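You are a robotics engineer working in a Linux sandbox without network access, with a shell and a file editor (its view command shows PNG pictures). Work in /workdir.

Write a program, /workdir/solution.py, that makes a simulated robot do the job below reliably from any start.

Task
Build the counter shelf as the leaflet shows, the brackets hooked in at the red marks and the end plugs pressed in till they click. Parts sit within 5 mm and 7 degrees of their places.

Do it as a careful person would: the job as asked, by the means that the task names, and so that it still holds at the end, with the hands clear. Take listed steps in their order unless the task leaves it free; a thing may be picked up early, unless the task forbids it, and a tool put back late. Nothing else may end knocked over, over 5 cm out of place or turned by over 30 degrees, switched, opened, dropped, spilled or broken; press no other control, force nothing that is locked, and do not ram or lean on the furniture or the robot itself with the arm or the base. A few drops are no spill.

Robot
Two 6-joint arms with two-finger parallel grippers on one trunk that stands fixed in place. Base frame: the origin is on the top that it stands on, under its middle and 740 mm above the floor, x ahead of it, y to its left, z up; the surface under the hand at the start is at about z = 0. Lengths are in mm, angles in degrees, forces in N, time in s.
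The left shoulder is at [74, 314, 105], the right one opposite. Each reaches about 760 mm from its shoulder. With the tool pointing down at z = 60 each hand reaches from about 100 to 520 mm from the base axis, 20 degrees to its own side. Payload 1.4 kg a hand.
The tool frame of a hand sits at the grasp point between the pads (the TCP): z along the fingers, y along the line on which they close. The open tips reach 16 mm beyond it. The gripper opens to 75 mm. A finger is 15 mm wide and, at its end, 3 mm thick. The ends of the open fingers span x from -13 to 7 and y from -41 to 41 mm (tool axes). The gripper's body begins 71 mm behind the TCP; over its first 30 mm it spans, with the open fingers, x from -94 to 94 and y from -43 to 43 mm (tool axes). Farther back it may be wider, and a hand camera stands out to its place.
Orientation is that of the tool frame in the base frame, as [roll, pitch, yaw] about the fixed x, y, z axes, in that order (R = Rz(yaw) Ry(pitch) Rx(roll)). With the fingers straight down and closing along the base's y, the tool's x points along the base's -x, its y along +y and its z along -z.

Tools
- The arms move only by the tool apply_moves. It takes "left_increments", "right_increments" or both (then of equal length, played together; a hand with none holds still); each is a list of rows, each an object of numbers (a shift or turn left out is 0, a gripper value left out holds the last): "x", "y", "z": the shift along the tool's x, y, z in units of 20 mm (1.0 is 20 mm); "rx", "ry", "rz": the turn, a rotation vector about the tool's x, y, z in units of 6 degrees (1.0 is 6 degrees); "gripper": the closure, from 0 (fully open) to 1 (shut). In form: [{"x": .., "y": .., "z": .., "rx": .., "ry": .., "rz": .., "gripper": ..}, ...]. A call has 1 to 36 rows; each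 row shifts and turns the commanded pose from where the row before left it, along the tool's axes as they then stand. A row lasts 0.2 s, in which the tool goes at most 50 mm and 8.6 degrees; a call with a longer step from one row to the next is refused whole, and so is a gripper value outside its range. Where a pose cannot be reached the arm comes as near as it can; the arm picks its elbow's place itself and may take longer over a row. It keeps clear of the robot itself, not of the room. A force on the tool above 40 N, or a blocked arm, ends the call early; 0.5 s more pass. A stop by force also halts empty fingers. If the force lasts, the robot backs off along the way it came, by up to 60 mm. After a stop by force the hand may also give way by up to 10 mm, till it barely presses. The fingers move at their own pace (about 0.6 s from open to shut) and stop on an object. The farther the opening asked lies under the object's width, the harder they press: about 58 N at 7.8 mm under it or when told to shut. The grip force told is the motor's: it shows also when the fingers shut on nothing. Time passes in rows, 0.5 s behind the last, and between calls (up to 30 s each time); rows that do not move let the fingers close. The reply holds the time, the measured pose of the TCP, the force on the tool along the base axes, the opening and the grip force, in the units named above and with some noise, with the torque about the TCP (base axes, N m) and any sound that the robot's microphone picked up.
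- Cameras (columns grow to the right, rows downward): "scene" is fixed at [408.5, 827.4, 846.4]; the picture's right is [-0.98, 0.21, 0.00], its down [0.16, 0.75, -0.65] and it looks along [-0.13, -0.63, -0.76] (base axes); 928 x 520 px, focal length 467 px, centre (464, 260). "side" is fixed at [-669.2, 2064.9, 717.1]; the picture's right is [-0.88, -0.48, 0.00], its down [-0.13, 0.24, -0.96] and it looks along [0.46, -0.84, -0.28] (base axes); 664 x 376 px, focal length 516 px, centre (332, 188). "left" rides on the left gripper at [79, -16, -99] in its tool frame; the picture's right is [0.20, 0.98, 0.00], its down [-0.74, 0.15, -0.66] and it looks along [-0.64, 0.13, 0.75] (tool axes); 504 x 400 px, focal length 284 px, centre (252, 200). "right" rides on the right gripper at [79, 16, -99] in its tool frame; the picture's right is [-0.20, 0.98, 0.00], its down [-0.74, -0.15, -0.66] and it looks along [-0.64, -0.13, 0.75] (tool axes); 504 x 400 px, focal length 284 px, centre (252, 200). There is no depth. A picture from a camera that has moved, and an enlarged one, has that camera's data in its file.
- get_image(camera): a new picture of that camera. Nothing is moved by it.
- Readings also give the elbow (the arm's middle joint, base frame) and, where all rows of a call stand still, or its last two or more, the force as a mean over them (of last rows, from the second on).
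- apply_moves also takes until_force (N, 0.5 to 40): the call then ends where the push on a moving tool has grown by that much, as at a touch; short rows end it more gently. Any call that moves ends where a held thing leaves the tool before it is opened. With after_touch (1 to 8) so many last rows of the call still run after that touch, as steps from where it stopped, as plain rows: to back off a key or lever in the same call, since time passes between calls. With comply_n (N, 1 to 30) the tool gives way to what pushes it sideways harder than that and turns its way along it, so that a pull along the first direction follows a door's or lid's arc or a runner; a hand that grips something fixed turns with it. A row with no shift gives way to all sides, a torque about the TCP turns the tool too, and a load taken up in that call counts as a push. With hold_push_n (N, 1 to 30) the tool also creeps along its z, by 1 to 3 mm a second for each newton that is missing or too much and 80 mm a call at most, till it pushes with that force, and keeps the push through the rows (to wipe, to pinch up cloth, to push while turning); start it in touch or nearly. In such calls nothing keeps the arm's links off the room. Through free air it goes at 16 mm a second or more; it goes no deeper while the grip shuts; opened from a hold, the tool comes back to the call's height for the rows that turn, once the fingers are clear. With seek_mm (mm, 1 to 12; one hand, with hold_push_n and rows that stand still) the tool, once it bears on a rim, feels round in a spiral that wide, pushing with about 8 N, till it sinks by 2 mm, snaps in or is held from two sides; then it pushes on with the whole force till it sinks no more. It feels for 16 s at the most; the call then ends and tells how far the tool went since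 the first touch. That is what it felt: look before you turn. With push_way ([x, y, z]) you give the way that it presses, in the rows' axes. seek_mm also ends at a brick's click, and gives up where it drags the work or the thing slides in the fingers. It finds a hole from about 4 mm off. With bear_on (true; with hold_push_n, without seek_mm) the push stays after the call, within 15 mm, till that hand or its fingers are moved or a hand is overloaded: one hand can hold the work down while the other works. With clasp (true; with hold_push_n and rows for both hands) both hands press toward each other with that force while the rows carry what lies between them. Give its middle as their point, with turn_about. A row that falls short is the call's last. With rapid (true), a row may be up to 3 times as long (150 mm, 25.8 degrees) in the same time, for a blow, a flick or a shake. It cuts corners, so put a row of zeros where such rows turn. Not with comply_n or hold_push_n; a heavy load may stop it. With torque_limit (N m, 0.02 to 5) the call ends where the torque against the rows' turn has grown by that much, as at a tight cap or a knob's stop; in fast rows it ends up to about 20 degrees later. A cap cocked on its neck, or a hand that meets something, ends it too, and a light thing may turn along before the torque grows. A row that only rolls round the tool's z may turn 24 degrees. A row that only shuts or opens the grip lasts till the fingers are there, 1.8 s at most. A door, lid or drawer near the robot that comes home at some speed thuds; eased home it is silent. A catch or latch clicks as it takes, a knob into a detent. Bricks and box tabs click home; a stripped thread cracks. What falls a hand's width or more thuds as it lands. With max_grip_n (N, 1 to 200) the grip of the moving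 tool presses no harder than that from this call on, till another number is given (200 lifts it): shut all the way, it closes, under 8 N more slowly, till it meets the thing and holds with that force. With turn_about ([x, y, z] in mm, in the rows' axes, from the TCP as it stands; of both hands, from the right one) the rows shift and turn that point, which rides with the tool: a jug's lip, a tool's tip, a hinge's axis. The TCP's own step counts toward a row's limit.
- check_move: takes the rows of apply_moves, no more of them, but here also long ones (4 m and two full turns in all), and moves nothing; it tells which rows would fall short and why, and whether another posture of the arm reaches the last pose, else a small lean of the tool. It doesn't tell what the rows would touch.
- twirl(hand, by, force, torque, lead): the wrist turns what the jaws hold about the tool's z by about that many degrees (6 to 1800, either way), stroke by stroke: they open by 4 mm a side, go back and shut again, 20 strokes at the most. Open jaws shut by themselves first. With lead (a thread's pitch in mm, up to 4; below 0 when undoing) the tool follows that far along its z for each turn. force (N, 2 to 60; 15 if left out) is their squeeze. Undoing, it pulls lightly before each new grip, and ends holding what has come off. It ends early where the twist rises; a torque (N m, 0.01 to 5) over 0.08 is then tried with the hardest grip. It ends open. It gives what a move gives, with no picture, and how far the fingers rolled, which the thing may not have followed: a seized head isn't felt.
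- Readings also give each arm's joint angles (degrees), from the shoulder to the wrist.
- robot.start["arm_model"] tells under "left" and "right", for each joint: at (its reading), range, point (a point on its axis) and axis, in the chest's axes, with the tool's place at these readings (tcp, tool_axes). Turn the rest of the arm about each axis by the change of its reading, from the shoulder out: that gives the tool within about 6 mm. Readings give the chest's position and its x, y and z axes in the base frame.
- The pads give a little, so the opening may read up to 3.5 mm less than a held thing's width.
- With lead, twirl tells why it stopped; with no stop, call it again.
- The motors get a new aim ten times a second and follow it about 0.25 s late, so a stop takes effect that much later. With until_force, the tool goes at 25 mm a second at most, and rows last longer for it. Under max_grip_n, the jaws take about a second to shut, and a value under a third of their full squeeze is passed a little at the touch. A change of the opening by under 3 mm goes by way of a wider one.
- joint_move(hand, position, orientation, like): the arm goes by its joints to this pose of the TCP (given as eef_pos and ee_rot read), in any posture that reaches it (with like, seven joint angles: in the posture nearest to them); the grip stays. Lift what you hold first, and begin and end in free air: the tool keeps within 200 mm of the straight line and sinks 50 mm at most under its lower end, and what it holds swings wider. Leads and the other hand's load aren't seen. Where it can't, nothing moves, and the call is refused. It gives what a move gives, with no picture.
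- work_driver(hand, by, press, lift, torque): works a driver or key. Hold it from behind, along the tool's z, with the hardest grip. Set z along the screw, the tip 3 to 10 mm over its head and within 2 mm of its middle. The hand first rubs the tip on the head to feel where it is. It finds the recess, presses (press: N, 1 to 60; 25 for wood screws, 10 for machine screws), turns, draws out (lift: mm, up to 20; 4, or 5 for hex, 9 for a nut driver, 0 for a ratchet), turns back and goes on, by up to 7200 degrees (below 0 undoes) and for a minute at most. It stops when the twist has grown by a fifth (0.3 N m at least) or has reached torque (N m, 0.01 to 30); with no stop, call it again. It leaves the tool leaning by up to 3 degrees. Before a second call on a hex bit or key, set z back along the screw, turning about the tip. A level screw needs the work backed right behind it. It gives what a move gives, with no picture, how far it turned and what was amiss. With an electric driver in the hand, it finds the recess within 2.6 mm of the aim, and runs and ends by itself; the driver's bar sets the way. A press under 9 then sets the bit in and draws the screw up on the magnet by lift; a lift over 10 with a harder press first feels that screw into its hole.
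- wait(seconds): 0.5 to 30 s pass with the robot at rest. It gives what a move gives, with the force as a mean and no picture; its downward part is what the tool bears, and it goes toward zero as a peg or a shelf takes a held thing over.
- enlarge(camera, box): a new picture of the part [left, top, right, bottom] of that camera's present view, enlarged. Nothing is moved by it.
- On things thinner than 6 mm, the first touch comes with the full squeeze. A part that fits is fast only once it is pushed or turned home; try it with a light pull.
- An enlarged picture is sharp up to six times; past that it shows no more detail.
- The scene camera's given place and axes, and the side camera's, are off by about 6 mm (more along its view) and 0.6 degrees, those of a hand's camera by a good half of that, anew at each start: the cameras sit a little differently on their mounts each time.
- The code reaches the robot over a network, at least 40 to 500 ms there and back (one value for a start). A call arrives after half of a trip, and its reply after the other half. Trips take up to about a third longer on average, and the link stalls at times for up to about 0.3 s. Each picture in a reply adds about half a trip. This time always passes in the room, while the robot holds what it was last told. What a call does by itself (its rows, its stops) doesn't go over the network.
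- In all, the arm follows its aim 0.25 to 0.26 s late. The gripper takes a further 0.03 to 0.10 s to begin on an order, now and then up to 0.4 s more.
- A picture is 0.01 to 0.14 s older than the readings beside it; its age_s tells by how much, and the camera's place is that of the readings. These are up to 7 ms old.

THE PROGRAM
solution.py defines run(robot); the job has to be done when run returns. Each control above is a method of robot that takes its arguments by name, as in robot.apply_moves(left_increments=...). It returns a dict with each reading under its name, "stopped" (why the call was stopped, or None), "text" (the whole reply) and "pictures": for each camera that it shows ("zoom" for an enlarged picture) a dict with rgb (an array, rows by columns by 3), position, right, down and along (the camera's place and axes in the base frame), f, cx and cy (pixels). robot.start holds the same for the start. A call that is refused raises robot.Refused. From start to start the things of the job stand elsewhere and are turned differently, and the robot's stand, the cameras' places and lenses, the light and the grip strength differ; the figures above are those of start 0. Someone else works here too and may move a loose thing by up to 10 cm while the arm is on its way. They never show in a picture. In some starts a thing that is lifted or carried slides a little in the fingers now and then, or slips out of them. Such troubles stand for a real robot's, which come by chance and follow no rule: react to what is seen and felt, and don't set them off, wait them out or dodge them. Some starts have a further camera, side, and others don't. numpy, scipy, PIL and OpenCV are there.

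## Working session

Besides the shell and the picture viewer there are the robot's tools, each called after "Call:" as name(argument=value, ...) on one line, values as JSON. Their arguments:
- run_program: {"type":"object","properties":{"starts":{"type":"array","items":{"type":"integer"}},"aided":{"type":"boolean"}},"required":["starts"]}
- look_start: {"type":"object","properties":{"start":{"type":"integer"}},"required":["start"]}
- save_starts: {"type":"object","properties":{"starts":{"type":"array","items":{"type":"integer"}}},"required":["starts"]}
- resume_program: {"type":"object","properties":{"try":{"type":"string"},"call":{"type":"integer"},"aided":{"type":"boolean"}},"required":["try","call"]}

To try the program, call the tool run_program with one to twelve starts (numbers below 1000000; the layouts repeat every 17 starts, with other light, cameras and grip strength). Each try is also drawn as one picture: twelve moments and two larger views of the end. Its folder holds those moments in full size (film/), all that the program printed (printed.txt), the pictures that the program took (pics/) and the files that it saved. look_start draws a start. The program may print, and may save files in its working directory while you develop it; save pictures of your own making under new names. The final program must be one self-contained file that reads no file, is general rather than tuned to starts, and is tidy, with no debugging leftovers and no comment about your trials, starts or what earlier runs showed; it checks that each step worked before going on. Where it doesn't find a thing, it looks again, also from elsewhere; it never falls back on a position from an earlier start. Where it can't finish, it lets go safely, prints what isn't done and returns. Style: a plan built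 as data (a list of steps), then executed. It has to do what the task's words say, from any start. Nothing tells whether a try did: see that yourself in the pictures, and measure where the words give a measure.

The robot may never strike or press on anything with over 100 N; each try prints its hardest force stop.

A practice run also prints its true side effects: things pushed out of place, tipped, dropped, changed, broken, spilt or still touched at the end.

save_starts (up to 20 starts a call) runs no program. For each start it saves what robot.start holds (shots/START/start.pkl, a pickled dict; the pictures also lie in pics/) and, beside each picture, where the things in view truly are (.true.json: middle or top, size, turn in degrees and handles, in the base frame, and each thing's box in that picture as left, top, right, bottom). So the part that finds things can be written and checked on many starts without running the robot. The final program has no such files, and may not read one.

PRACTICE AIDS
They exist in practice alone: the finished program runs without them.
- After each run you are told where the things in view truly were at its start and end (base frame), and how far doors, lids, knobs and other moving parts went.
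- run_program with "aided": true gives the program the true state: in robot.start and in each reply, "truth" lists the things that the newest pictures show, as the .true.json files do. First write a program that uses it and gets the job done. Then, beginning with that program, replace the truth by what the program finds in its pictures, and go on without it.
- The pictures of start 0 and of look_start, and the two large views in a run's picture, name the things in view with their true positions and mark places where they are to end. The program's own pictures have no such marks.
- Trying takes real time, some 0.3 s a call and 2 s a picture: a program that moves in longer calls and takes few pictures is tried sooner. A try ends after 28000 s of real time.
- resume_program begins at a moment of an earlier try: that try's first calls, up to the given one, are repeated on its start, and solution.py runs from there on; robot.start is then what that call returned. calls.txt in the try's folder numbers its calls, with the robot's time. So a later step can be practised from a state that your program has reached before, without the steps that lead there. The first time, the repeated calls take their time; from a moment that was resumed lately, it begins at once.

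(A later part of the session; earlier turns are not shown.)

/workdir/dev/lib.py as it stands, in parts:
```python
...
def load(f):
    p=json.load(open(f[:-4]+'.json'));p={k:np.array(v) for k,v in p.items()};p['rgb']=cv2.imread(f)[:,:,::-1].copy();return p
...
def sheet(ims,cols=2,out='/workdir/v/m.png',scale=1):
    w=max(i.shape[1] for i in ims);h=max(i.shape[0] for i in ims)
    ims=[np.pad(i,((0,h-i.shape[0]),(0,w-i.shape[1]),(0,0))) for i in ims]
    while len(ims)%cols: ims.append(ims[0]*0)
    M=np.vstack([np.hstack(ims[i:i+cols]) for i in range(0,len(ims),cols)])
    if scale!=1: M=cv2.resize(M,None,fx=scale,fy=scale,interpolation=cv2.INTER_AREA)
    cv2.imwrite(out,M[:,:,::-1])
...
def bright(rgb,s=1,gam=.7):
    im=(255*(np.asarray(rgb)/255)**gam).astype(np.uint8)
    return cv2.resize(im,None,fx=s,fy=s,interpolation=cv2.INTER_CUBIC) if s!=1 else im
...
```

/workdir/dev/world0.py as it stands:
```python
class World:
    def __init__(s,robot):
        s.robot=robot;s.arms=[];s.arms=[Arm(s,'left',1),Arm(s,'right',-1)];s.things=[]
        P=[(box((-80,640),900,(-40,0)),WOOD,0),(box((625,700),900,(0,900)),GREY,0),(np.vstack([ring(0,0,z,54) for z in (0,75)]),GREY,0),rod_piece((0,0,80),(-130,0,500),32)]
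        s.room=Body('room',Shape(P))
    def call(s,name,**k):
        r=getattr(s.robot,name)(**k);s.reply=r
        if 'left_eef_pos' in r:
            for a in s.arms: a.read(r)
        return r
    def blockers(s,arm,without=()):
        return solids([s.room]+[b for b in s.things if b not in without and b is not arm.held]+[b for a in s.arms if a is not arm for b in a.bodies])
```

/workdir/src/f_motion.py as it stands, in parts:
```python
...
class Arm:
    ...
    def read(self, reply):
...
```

View /workdir/start0/pics/000_scene.png

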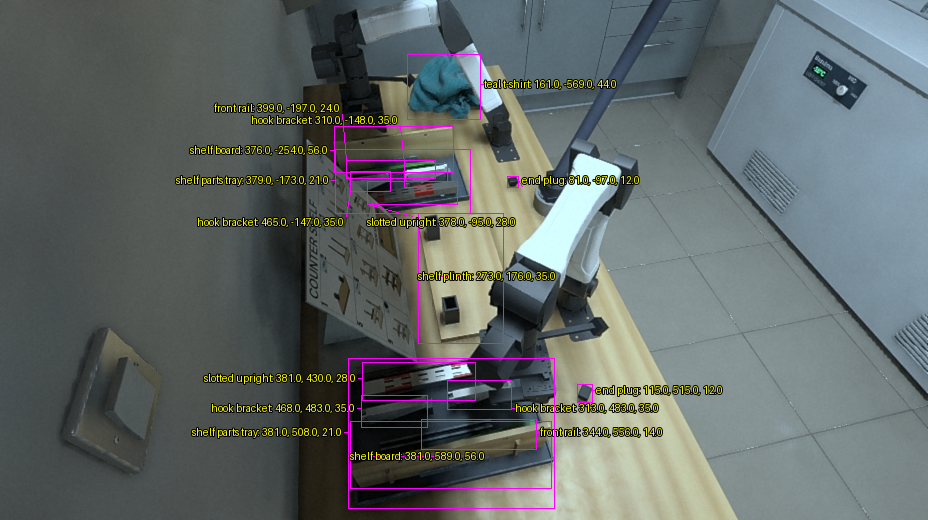

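View /workdir/v/layouts.png

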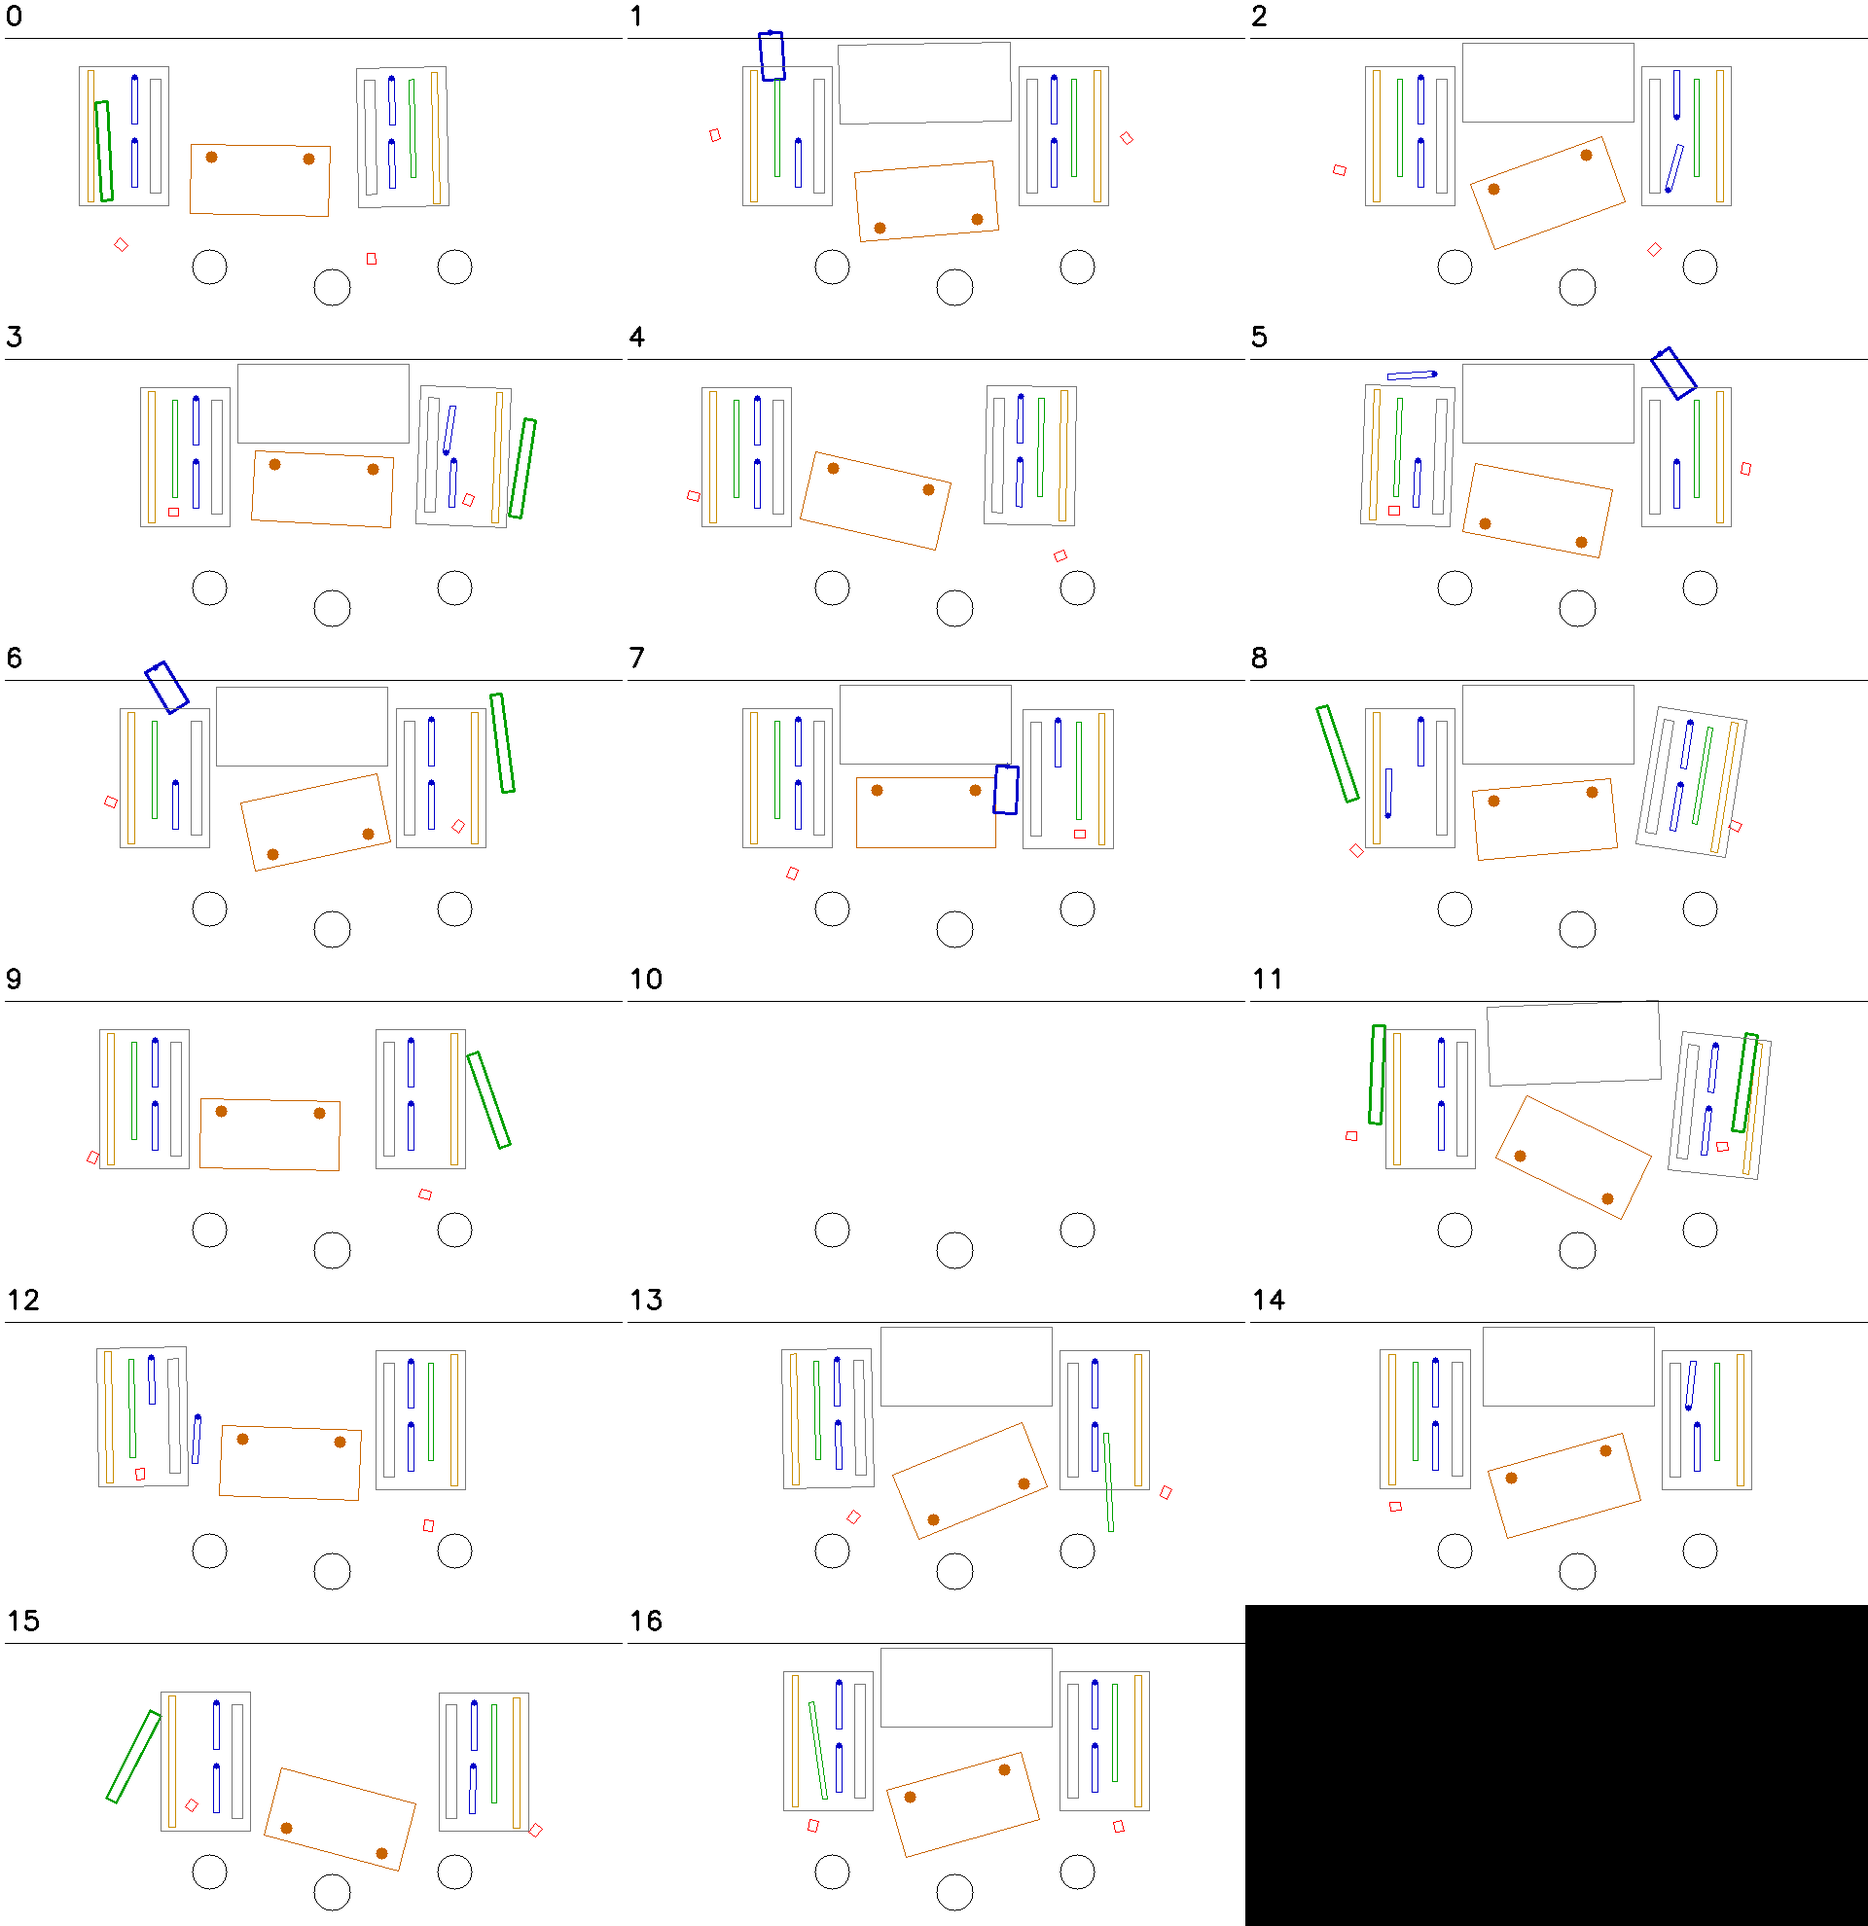

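```bash
cd /workdir && cat runs/015_start7/solution.py; cat runs/015_start7/printed.txt | tail -30; ls v; cat runs/014_start1/printed.txt | tail -30
```

```text
exec(open('/workdir/dev/lib.py').read());exec(open('/workdir/dev/world0.py').read())
def run(robot):
    start=int(os.getcwd().split('start')[-1])
    W=World(robot);W.things=truth_bodies(json.load(open(f'/workdir/shots/truth{start%17}.json')))
    rnd=np.random.default_rng(start);log=[]
    def shot(cam,box=None,tag=''):
        if box is None: r=W.call('get_image',camera=cam);p=r['pictures'][cam]
        else: p=W.call('enlarge',camera=cam,box=[int(b) for b in box])['pictures']['zoom']
        log.append(dict(cam=cam,tag=tag,zoom=box is not None,pic={**p,'rgb':cv2.imencode('.png',p['rgb'])[1]},motors=[a.motors for a in W.arms],reading=[a.reading for a in W.arms],cmd=[a.command for a in W.arms],gap=[a.gap for a in W.arms],force=[a.force for a in W.arms]))
        return p
    for a in W.arms:
        T=a.hand.pose.copy();T[2,3]=165;a.play(a.paced([a.q,joints(a.side,T)]))
        a.go(np.array([a.side*30,-35,90,60,0,0]))
        print(W.call('joint_move',hand=a.name,position=a.command[:3,3].tolist(),orientation=Rotation.from_matrix(a.command[:3,:3]).as_euler('xyz',degrees=True).tolist())['text'][:200])
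    shot('scene')
    for u in (0,300,600):
        for v in (0,170,340): shot('scene',[u,v,u+320,v+179])
    for a in W.arms:
        home=a.q
        own=[b for b in W.things if (b.middle[1]*a.side>0 and b.name in('upright','bracket','board','rail','plug')) or b.name=='plinth']
        bl=W.blockers(a);n=0
        while n<26:
            b=own[n%len(own)];tg=apply(b.pose,b.shape.point[rnd.integers(len(b.shape.point))]) if b.name!='plinth' else apply(b.pose,(120*rnd.choice([-1,1]),55,60))
            d=unit(rnd.standard_normal((3000,3))*(1,1,.8));d[:,2]=abs(d[:,2]);eye=tg+d*rnd.uniform(130,300,(3000,1))
            T=np.array([frame(e,tg-e,rnd.standard_normal(3)) for e in eye[:1200]])@inv(a.camera.local)
            q=joints(a.side,T);q=q[leeway(q)>3][:60]
            q=q[a.room(q,bl)>24] if len(q) else q
            q=[x for x in q if not hidden((tool_pose(a.side,x)@a.camera.local)[:3,3],tg[None]+(0,0,3),solids([t for t in W.things if t is not b]))[0]]
            if not len(q): own.remove(b);continue
            t=time.process_time()
            try: a.go(q[0])
            except Failed as e: print(e);n+=1;continue
            q=joints(a.side,a.command);prev=a.motors
            a.play(np.array([q]*2));p=shot(a.name,tag='moved')
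            print(n,b.name,q,a.motors-q,round(time.process_time()-t,2))
            if n%2==0:
                a.play(np.array([q+(-1)**k*m for k,m in enumerate((1.8,1.6,1.4,1.2,1,.8,0,0))]),rapid=True);p=shot(a.name,tag='dither')
            c=apply(inv(camera_pose(p)),tg);u=np.clip(p['cx']+p['f']*c[0]/c[2],101,403);v=np.clip(p['cy']+p['f']*c[1]/c[2],81,319)
            shot(a.name,[u-100,v-80,u+100,v+79],'zoom');n+=1
        a.go(home)
    pickle.dump(log,open('log.pkl','wb'))
22 bracket [ -1.3  -60.25 161.59  30.3   30.24 110.73] [-0.41  0.45 -0.73  1.15 -0.46 -1.83] 0.02
23 board [  0.56   0.56 104.23  76.59  46.73  39.78] [-0.59 -1.01  1.31 -0.93 -1.11  0.73] 0.02
24 plinth [-81.68  -6.32 142.26  -9.36  40.86 -95.75] [ 0.46  1.63 -1.05  1.03  0.93  0.87] 0.05
25 upright [ -5.08  -8.05 116.38  54.05   3.73 -40.29] [-0.55  0.16  0.91 -0.88  1.11 -1.33] 0.05
0 plinth [ 10.52   6.27 124.98  35.38  61.    11.75] [-0.47 -1.09 -0.71  1.09 -1.08 -1.07] 0.02
1 upright [  8.13 -18.11 138.22  14.94  20.61  68.6 ] [ 0.39  1.37 -1.25  1.37  1.09 -0.99] 0.02
2 bracket [ 40.21  21.31  86.39  76.16 -32.04 -94.39] [-0.25 -1.07  1.25 -0.94  1.12  1.03] 0.03
3 bracket [ 34.14   8.37 119.54  30.25 -59.61 -93.45] [ 0.25  1.58 -1.05  1.33  1.29  0.92] 0.02
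4 plug [  0.84 -43.36 130.29  73.98   6.71  84.67] [ 0.53  0.61 -1.14 -1.11 -1.42 -0.93] 0.05
5 plinth [42.51 40.83 61.64 55.26 49.08 66.87] [ 0.01 -1.73  1.9   0.53 -1.26  1.15] 0.02
6 upright [-4.02 22.93 88.88 64.12 41.63 31.81] [ 0.39 -1.13 -0.7   0.87  1.12  0.98] 0.05
7 bracket [ 32.    11.58 102.07  78.21   3.46  -8.69] [-0.35  1.52 -1.01 -0.97  1.04  0.96] 0.02
8 bracket [  5.18  18.73  74.6   80.89   3.26 -13.  ] [ 0.25 -1.68  1.79 -1.26  0.69  0.9 ] 0.02
9 plug [ 53.41 -26.28 130.95  78.45 -24.68 105.3 ] [-0.56  1.05 -1.14  0.94  1.23 -1.3 ] 0.02
10 plinth [ 18.76  -5.39 138.16   8.28  44.14  60.54] [ 0.47 -0.87 -1.19  1.85 -1.22  0.65] 0.02
11 upright [ 26.48  11.84  98.07  72.68 -15.46  -8.77] [ 0.41 -1.14  1.14 -1.    1.22  0.93] 0.04
12 bracket [ 37.35  -5.16 116.49  57.04 -15.61 -96.24] [-0.44  1.1  -0.82  0.96  0.92  0.75] 0.02
13 bracket [  7.46  11.39  92.58  64.4  -12.09 -69.26] [ 0.25 -1.13  1.06 -0.89 -0.98 -0.98] 0.02
14 plug [ -6.47 -42.94 135.36  66.73   7.56  98.68] [ 0.7   0.54 -1.12 -1.02 -1.26 -0.5 ] 0.02
15 plinth [ 69.45  43.29  58.9   54.05 -24.35  26.18] [-0.03 -1.09  0.71  1.57  1.02  1.24] 0.02
16 upright [  22.83   -0.71   98.99   67.91  -25.78 -100.16] [ 0.45  1.87 -1.33 -0.72  0.84  1.29] 0.02
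17 bracket [24.88 20.94 92.44 82.87 13.86 25.02] [-0.35 -0.99  0.74 -0.75 -1.09 -0.92] 0.02
18 bracket [ -4.4   -7.41 123.51  29.48  27.9   76.13] [ 0.7   1.35 -1.26  1.1  -1.39 -0.57] 0.02
19 bracket [ 11.84 -12.05 125.69  37.97  -3.73  29.2 ] [-0.44  1.06 -1.16 -0.97  1.27  0.81] 0.02
20 plinth [52.56 25.46 76.15 44.12 25.27 84.77] [-0.18 -1.17  0.81 -0.6  -1.07 -0.96] 0.03
21 upright [-21.1   -8.53 121.31  59.09  55.05 106.58] [ 0.63  0.81 -0.74 -1.51 -1.27 -0.17] 0.03
22 bracket [ 27.6   -7.08 114.88  74.11  10.22 -12.56] [-0.27 -0.62  1.1  -1.06  1.04  1.16] 0.03
23 bracket [ 35.78  13.32  96.71  78.17 -27.41  43.51] [-0.22 -1.26  1.22 -1.18  1.01 -0.86] 0.03
24 plinth [ 60.31  -2.12 104.63  66.77 -37.13 -72.38] [-0.31  1.31 -1.03  0.95  1.1   1.03] 0.02
25 upright [ 35.77 -16.85 131.85  61.7   -8.01  80.25] [ 0.52  1.06 -1.16  1.24 -1.15 -0.58] 0.03
layouts.png
m.png
m1.png
sc0.png
sc1.png
sc2.png
sc3.png
{'name': 'shelf plinth', 'centre': [221.0, 68.0, 35.0], 'size': [340.0, 170.0, 69.0], 'yaw': 95.0, 'tilt': 0, 'foot_top_z': [0.0, 69.0]}
[1, 0, 0] 9.76578500598373 [ 57.04   7.15 112.9   59.95   0.    52.04] [ 52.55  46.29  55.47  78.23  -0.   -42.45]
[-1, 0, 0] -60.642384754712225 [  73.11   -2.37  122.85   59.52   -0.   -111.89] [ 44.06  30.22  81.96  67.82   0.   129.06]
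[0, 1, 0] -14.056267513320904 [ 68.57  10.07 109.51  60.43  -0.   -26.43] [  52.94   29.84   82.53   67.62   -0.   -132.06]
[0, -1, 0] -25.90896330794058 [ 58.91  -6.22 126.39  59.83   0.   143.91] [44.85 46.76 54.66 78.59  0.   39.85]
above right t 14.6 cmd [176.67 -56.34 146.  ] err [ -2.17   0.54 -14.8 ] [-0.53  1.36  0.6 ] dq [-0.04  0.91  2.67 -2.29  0.8  -0.64] F [1.2, 1.8, 1.1] gap 75.0
at right t 17.5 cmd [176.67 -56.34  61.  ] err [-2.17  2.54 -6.4 ] [1.2  0.01 0.6 ] dq [ 0.36 -0.15  1.75 -2.49  0.6  -0.34] F [0.5, -0.5, 0.7] gap 75.0
shut right t 19.3 cmd [176.67 -56.34  61.  ] err [-2.27  6.74 -6.7 ] [2.1  0.09 0.6 ] dq [ 0.36 -0.05  1.75 -3.29  1.2  -0.24] F [-0.1, -2.5, 4.2] gap 37.0
turn right t 21.2 cmd [244.78 -61.84  64.  ] err [-14.28   6.04 -11.3 ] [  0.96   2.38 -11.43] dq [-0.12 -0.49  3.54 -2.55  2.5  11.28] F [-3.5, -0.9, 1.2] gap 37.9
[{'name': 'shelf plinth', 'centre': [246.0, 69.0, 35.0], 'size': [340.0, 170.0, 69.0], 'yaw': 108.0, 'tilt': 0, 'foot_top_z': [0.0, 69.0]}]
turn right t 23.8 cmd [306.51 -32.56  64.  ] err [-19.41  -8.24 -12.7 ] [-1.4   3.21 -9.15] dq [-0.42 -0.69  4.55 -0.86  1.8   8.68] F [-5.1, -2.5, -1.9] gap 42.0
[{'name': 'shelf plinth', 'centre': [263.0, 78.0, 35.0], 'size': [340.0, 170.0, 69.0], 'yaw': 123.0, 'tilt': 0, 'foot_top_z': [0.0, 69.0]}]
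STOP stopped in row 6 (right hand): the held thing left the tool; the commanded pose is now the measured one
turn right t 25.7 cmd [345.34  23.67  64.  ] err [-21.84 -26.87 -18.6 ] [ -1.13   1.85 -14.92] dq [-1.45 -5.83 14.59 -6.76  1.   13.35] F [2.2, 1.8, -0.2] gap 0.0
[{'name': 'shelf plinth', 'centre': [270.0, 82.0, 35.0], 'size': [340.0, 170.0, 69.0], 'yaw': 127.0, 'tilt': 0, 'foot_top_z': [0.0, 69.0]}]
lift right t 27.5 cmd [345.34  23.67  76.  ] err [-23.64 -28.77 -25.4 ] [ -1.6    2.09 -15.93] dq [-1.55 -6.43 17.24 -8.4   1.   14.45] F [1.2, 0.7, -0.6] gap 0.0
[{'name': 'shelf plinth', 'centre': [270.0, 82.0, 35.0], 'size': [340.0, 170.0, 69.0], 'yaw': 127.0, 'tilt': 0, 'foot_top_z': [0.0, 69.0]}]
lift right t 29.2 cmd [345.34  23.67  88.  ] err [-23.84 -29.27 -25.5 ] [ -1.6    2.09 -15.93] dq [-1.55 -7.33 18.82 -9.    1.   14.35] F [0.5, -0.5, -1.1] gap 0.0
[{'name': 'shelf plinth', 'centre': [270.0, 82.0, 35.0], 'size': [340.0, 170.0, 69.0], 'yaw': 127.0, 'tilt': 0, 'foot_top_z': [0.0, 69.0]}]
lift right t 31.1 cmd [345.34  23.67 100.  ] err [-22.14 -27.87 -21.5 ] [ -1.11   1.87 -16.02] dq [-1.65 -8.42 19.88 -9.46  1.   14.35] F [-1.4, -0.1, -1.4] gap 0.0
[{'name': 'shelf plinth', 'centre': [270.0, 82.0, 35.0], 'size': [340.0, 170.0, 69.0], 'yaw': 127.0, 'tilt': 0, 'foot_top_z': [0.0, 69.0]}]
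```

View /workdir/v/m.png

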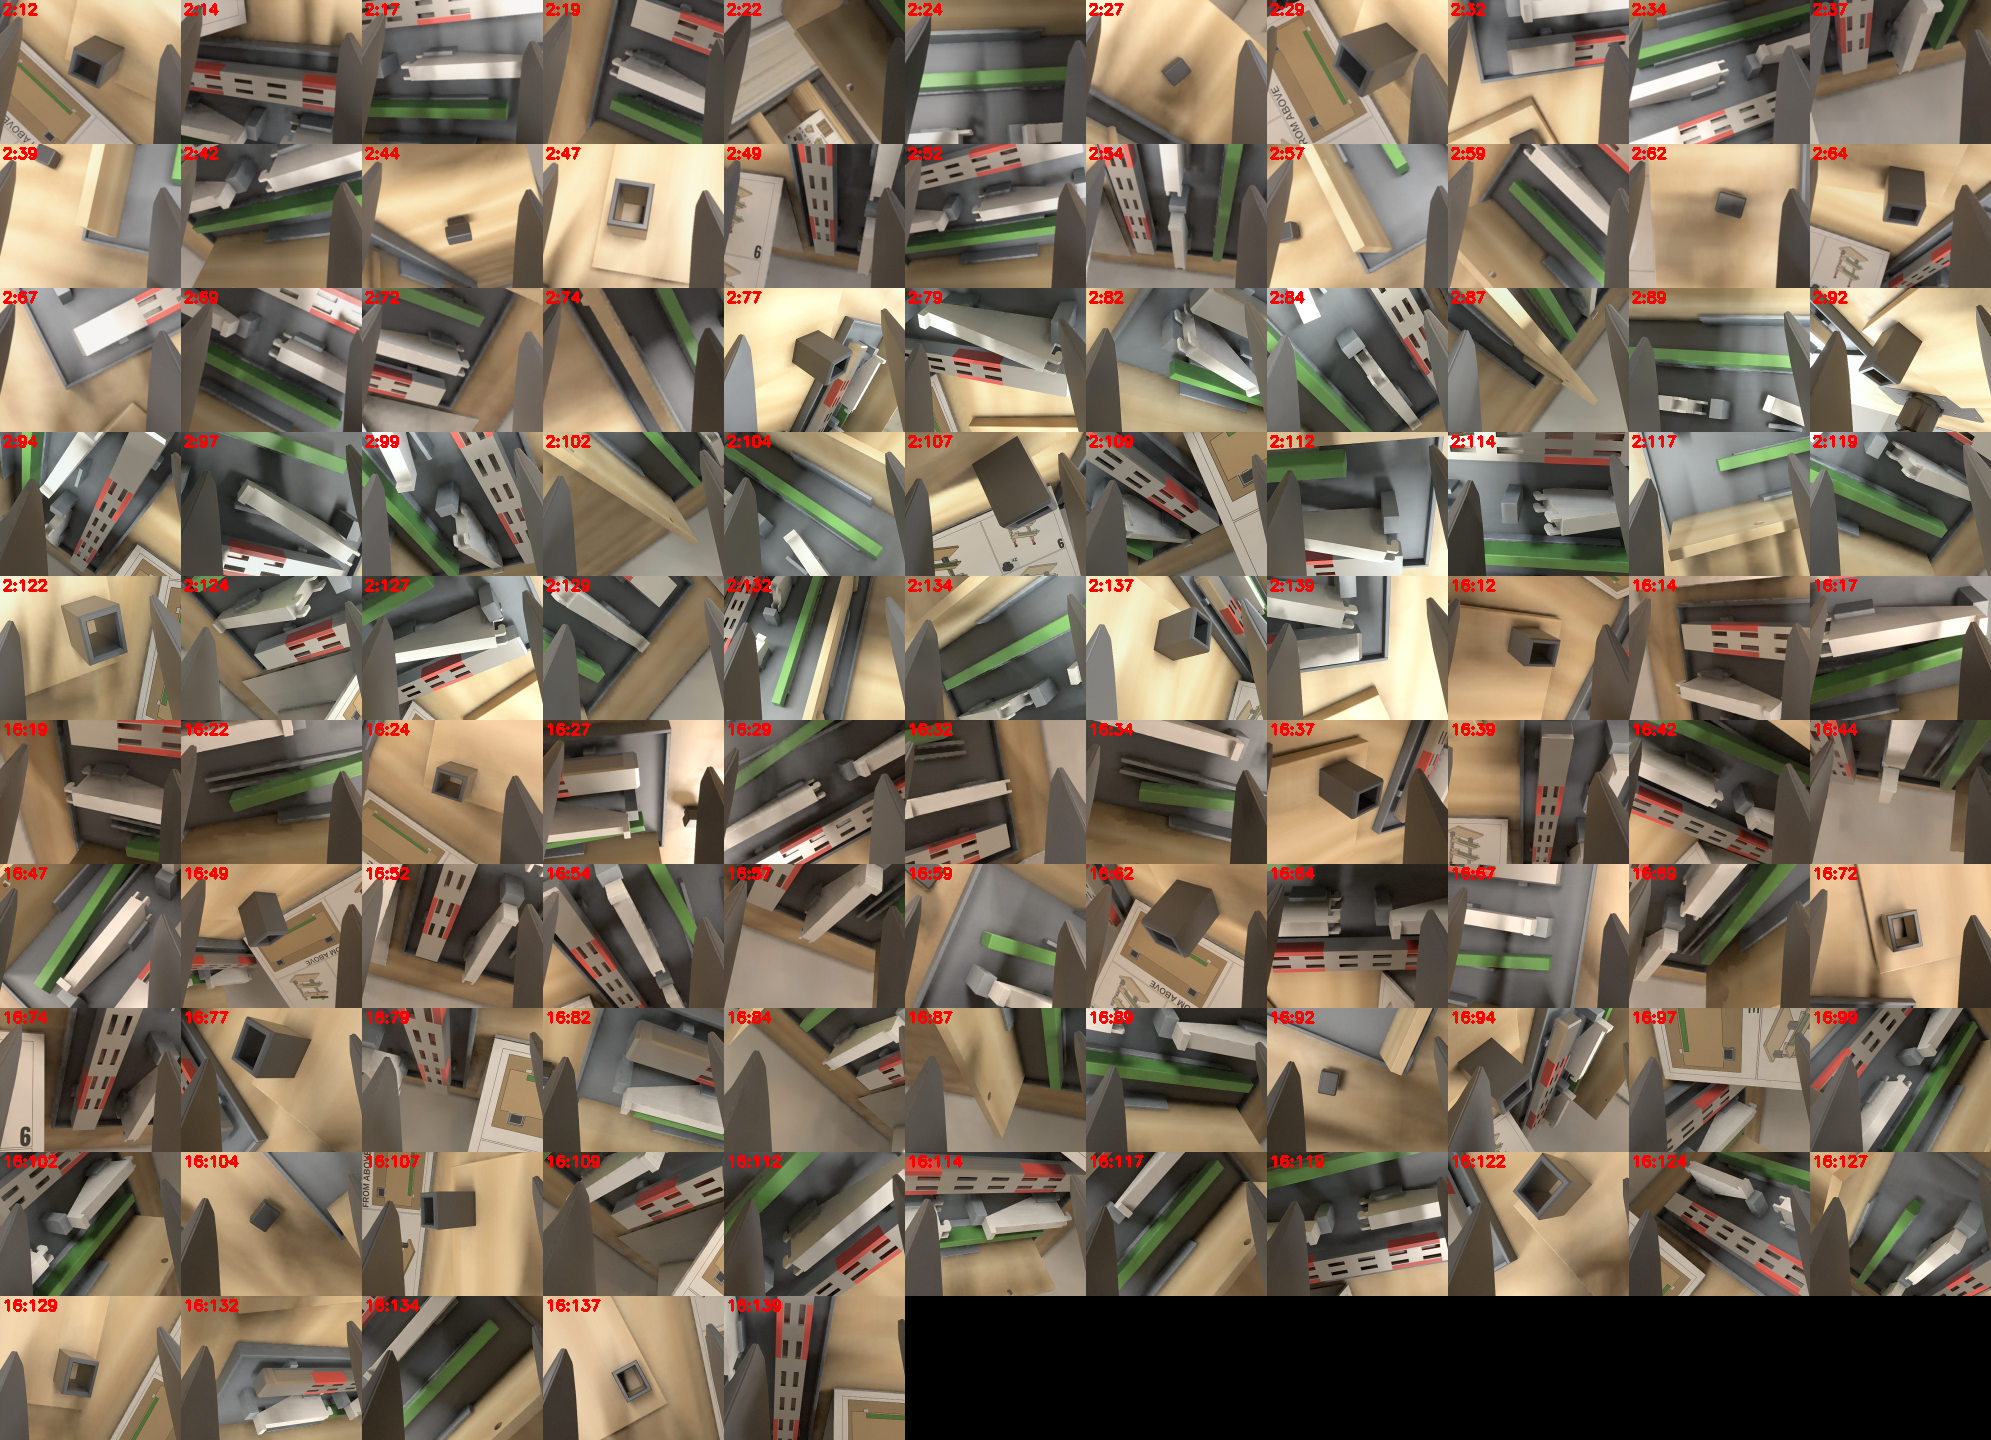

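```bash
cd /workdir && cat > dev/t1.py <<'E'
exec(open('/workdir/dev/lib.py').read())
L={n:pickle.load(open(f'/workdir/runs/015_start{n}/log.pkl','rb')) for n in (2,16)}
def pic(e): return {**e['pic'],'rgb':cv2.imdecode(e['pic']['rgb'],1)}
ims=[]
for n,i in ((2,122),(16,77),(2,47),(16,122),(2,44),(2,114)):
    p=pic(L[n][i]);print(p['rgb'].shape,p['f'])
    ims.append(bright(p['rgb'],1.2))
sheet(ims,3)
E
python3 dev/t1.py
```

```text
(400, 504, 3) 713.7
(400, 504, 3) 713.7
(400, 504, 3) 713.7
(400, 504, 3) 713.7
(400, 504, 3) 713.7
(400, 504, 3) 713.7
```

View /workdir/v/m.png

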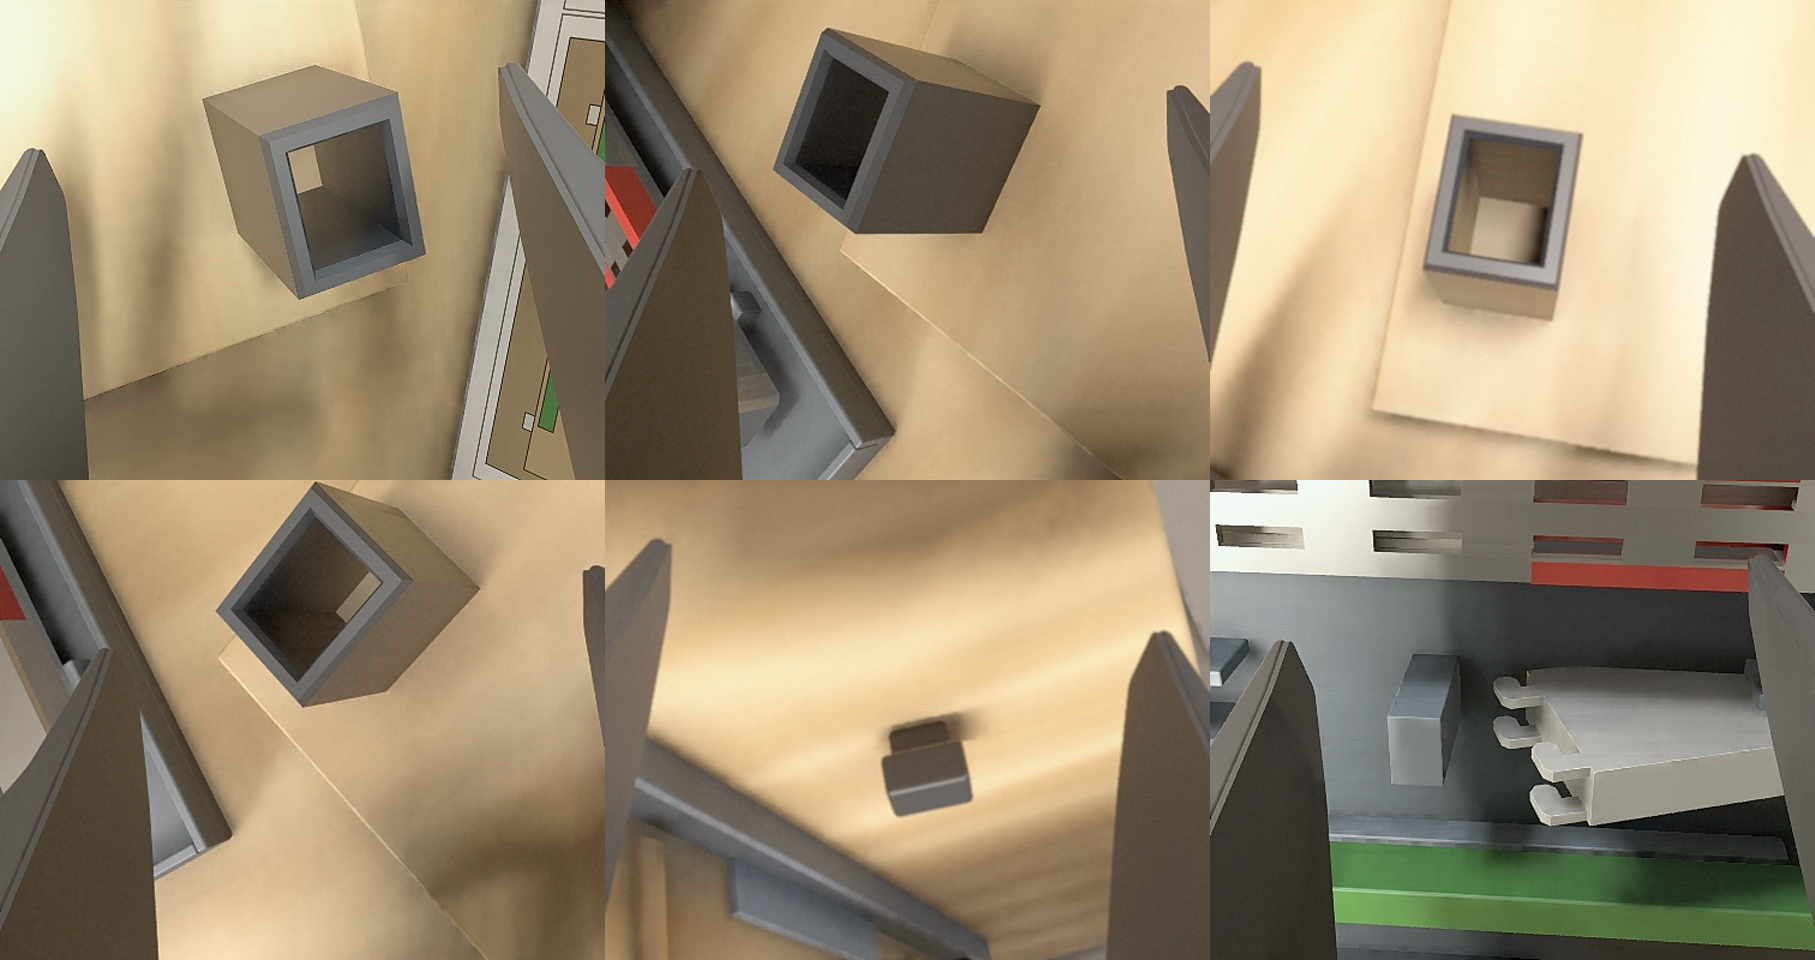

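```bash
cd /workdir && cat > dev/t1.py <<'E'
exec(open('/workdir/dev/lib.py').read())
L={n:pickle.load(open(f'/workdir/runs/015_start{n}/log.pkl','rb')) for n in (2,16)}
def pic(e): return {**e['pic'],'rgb':cv2.imdecode(e['pic']['rgb'],1)}
ims=[]
for n,i,(u,v) in ((2,122,(200,70)),(16,77,(125,20)),(16,107,(150,100)),(2,107,(250,150))):
    p=pic(L[n][i]);c=p['rgb'][v:v+190,u:u+190].astype(float);c=np.clip((c-30)*2.2,0,255)
    ims.append(bright(c,3.5,1))
sheet(ims,2)
E
python3 dev/t1.py
```

```text
(no output)
```

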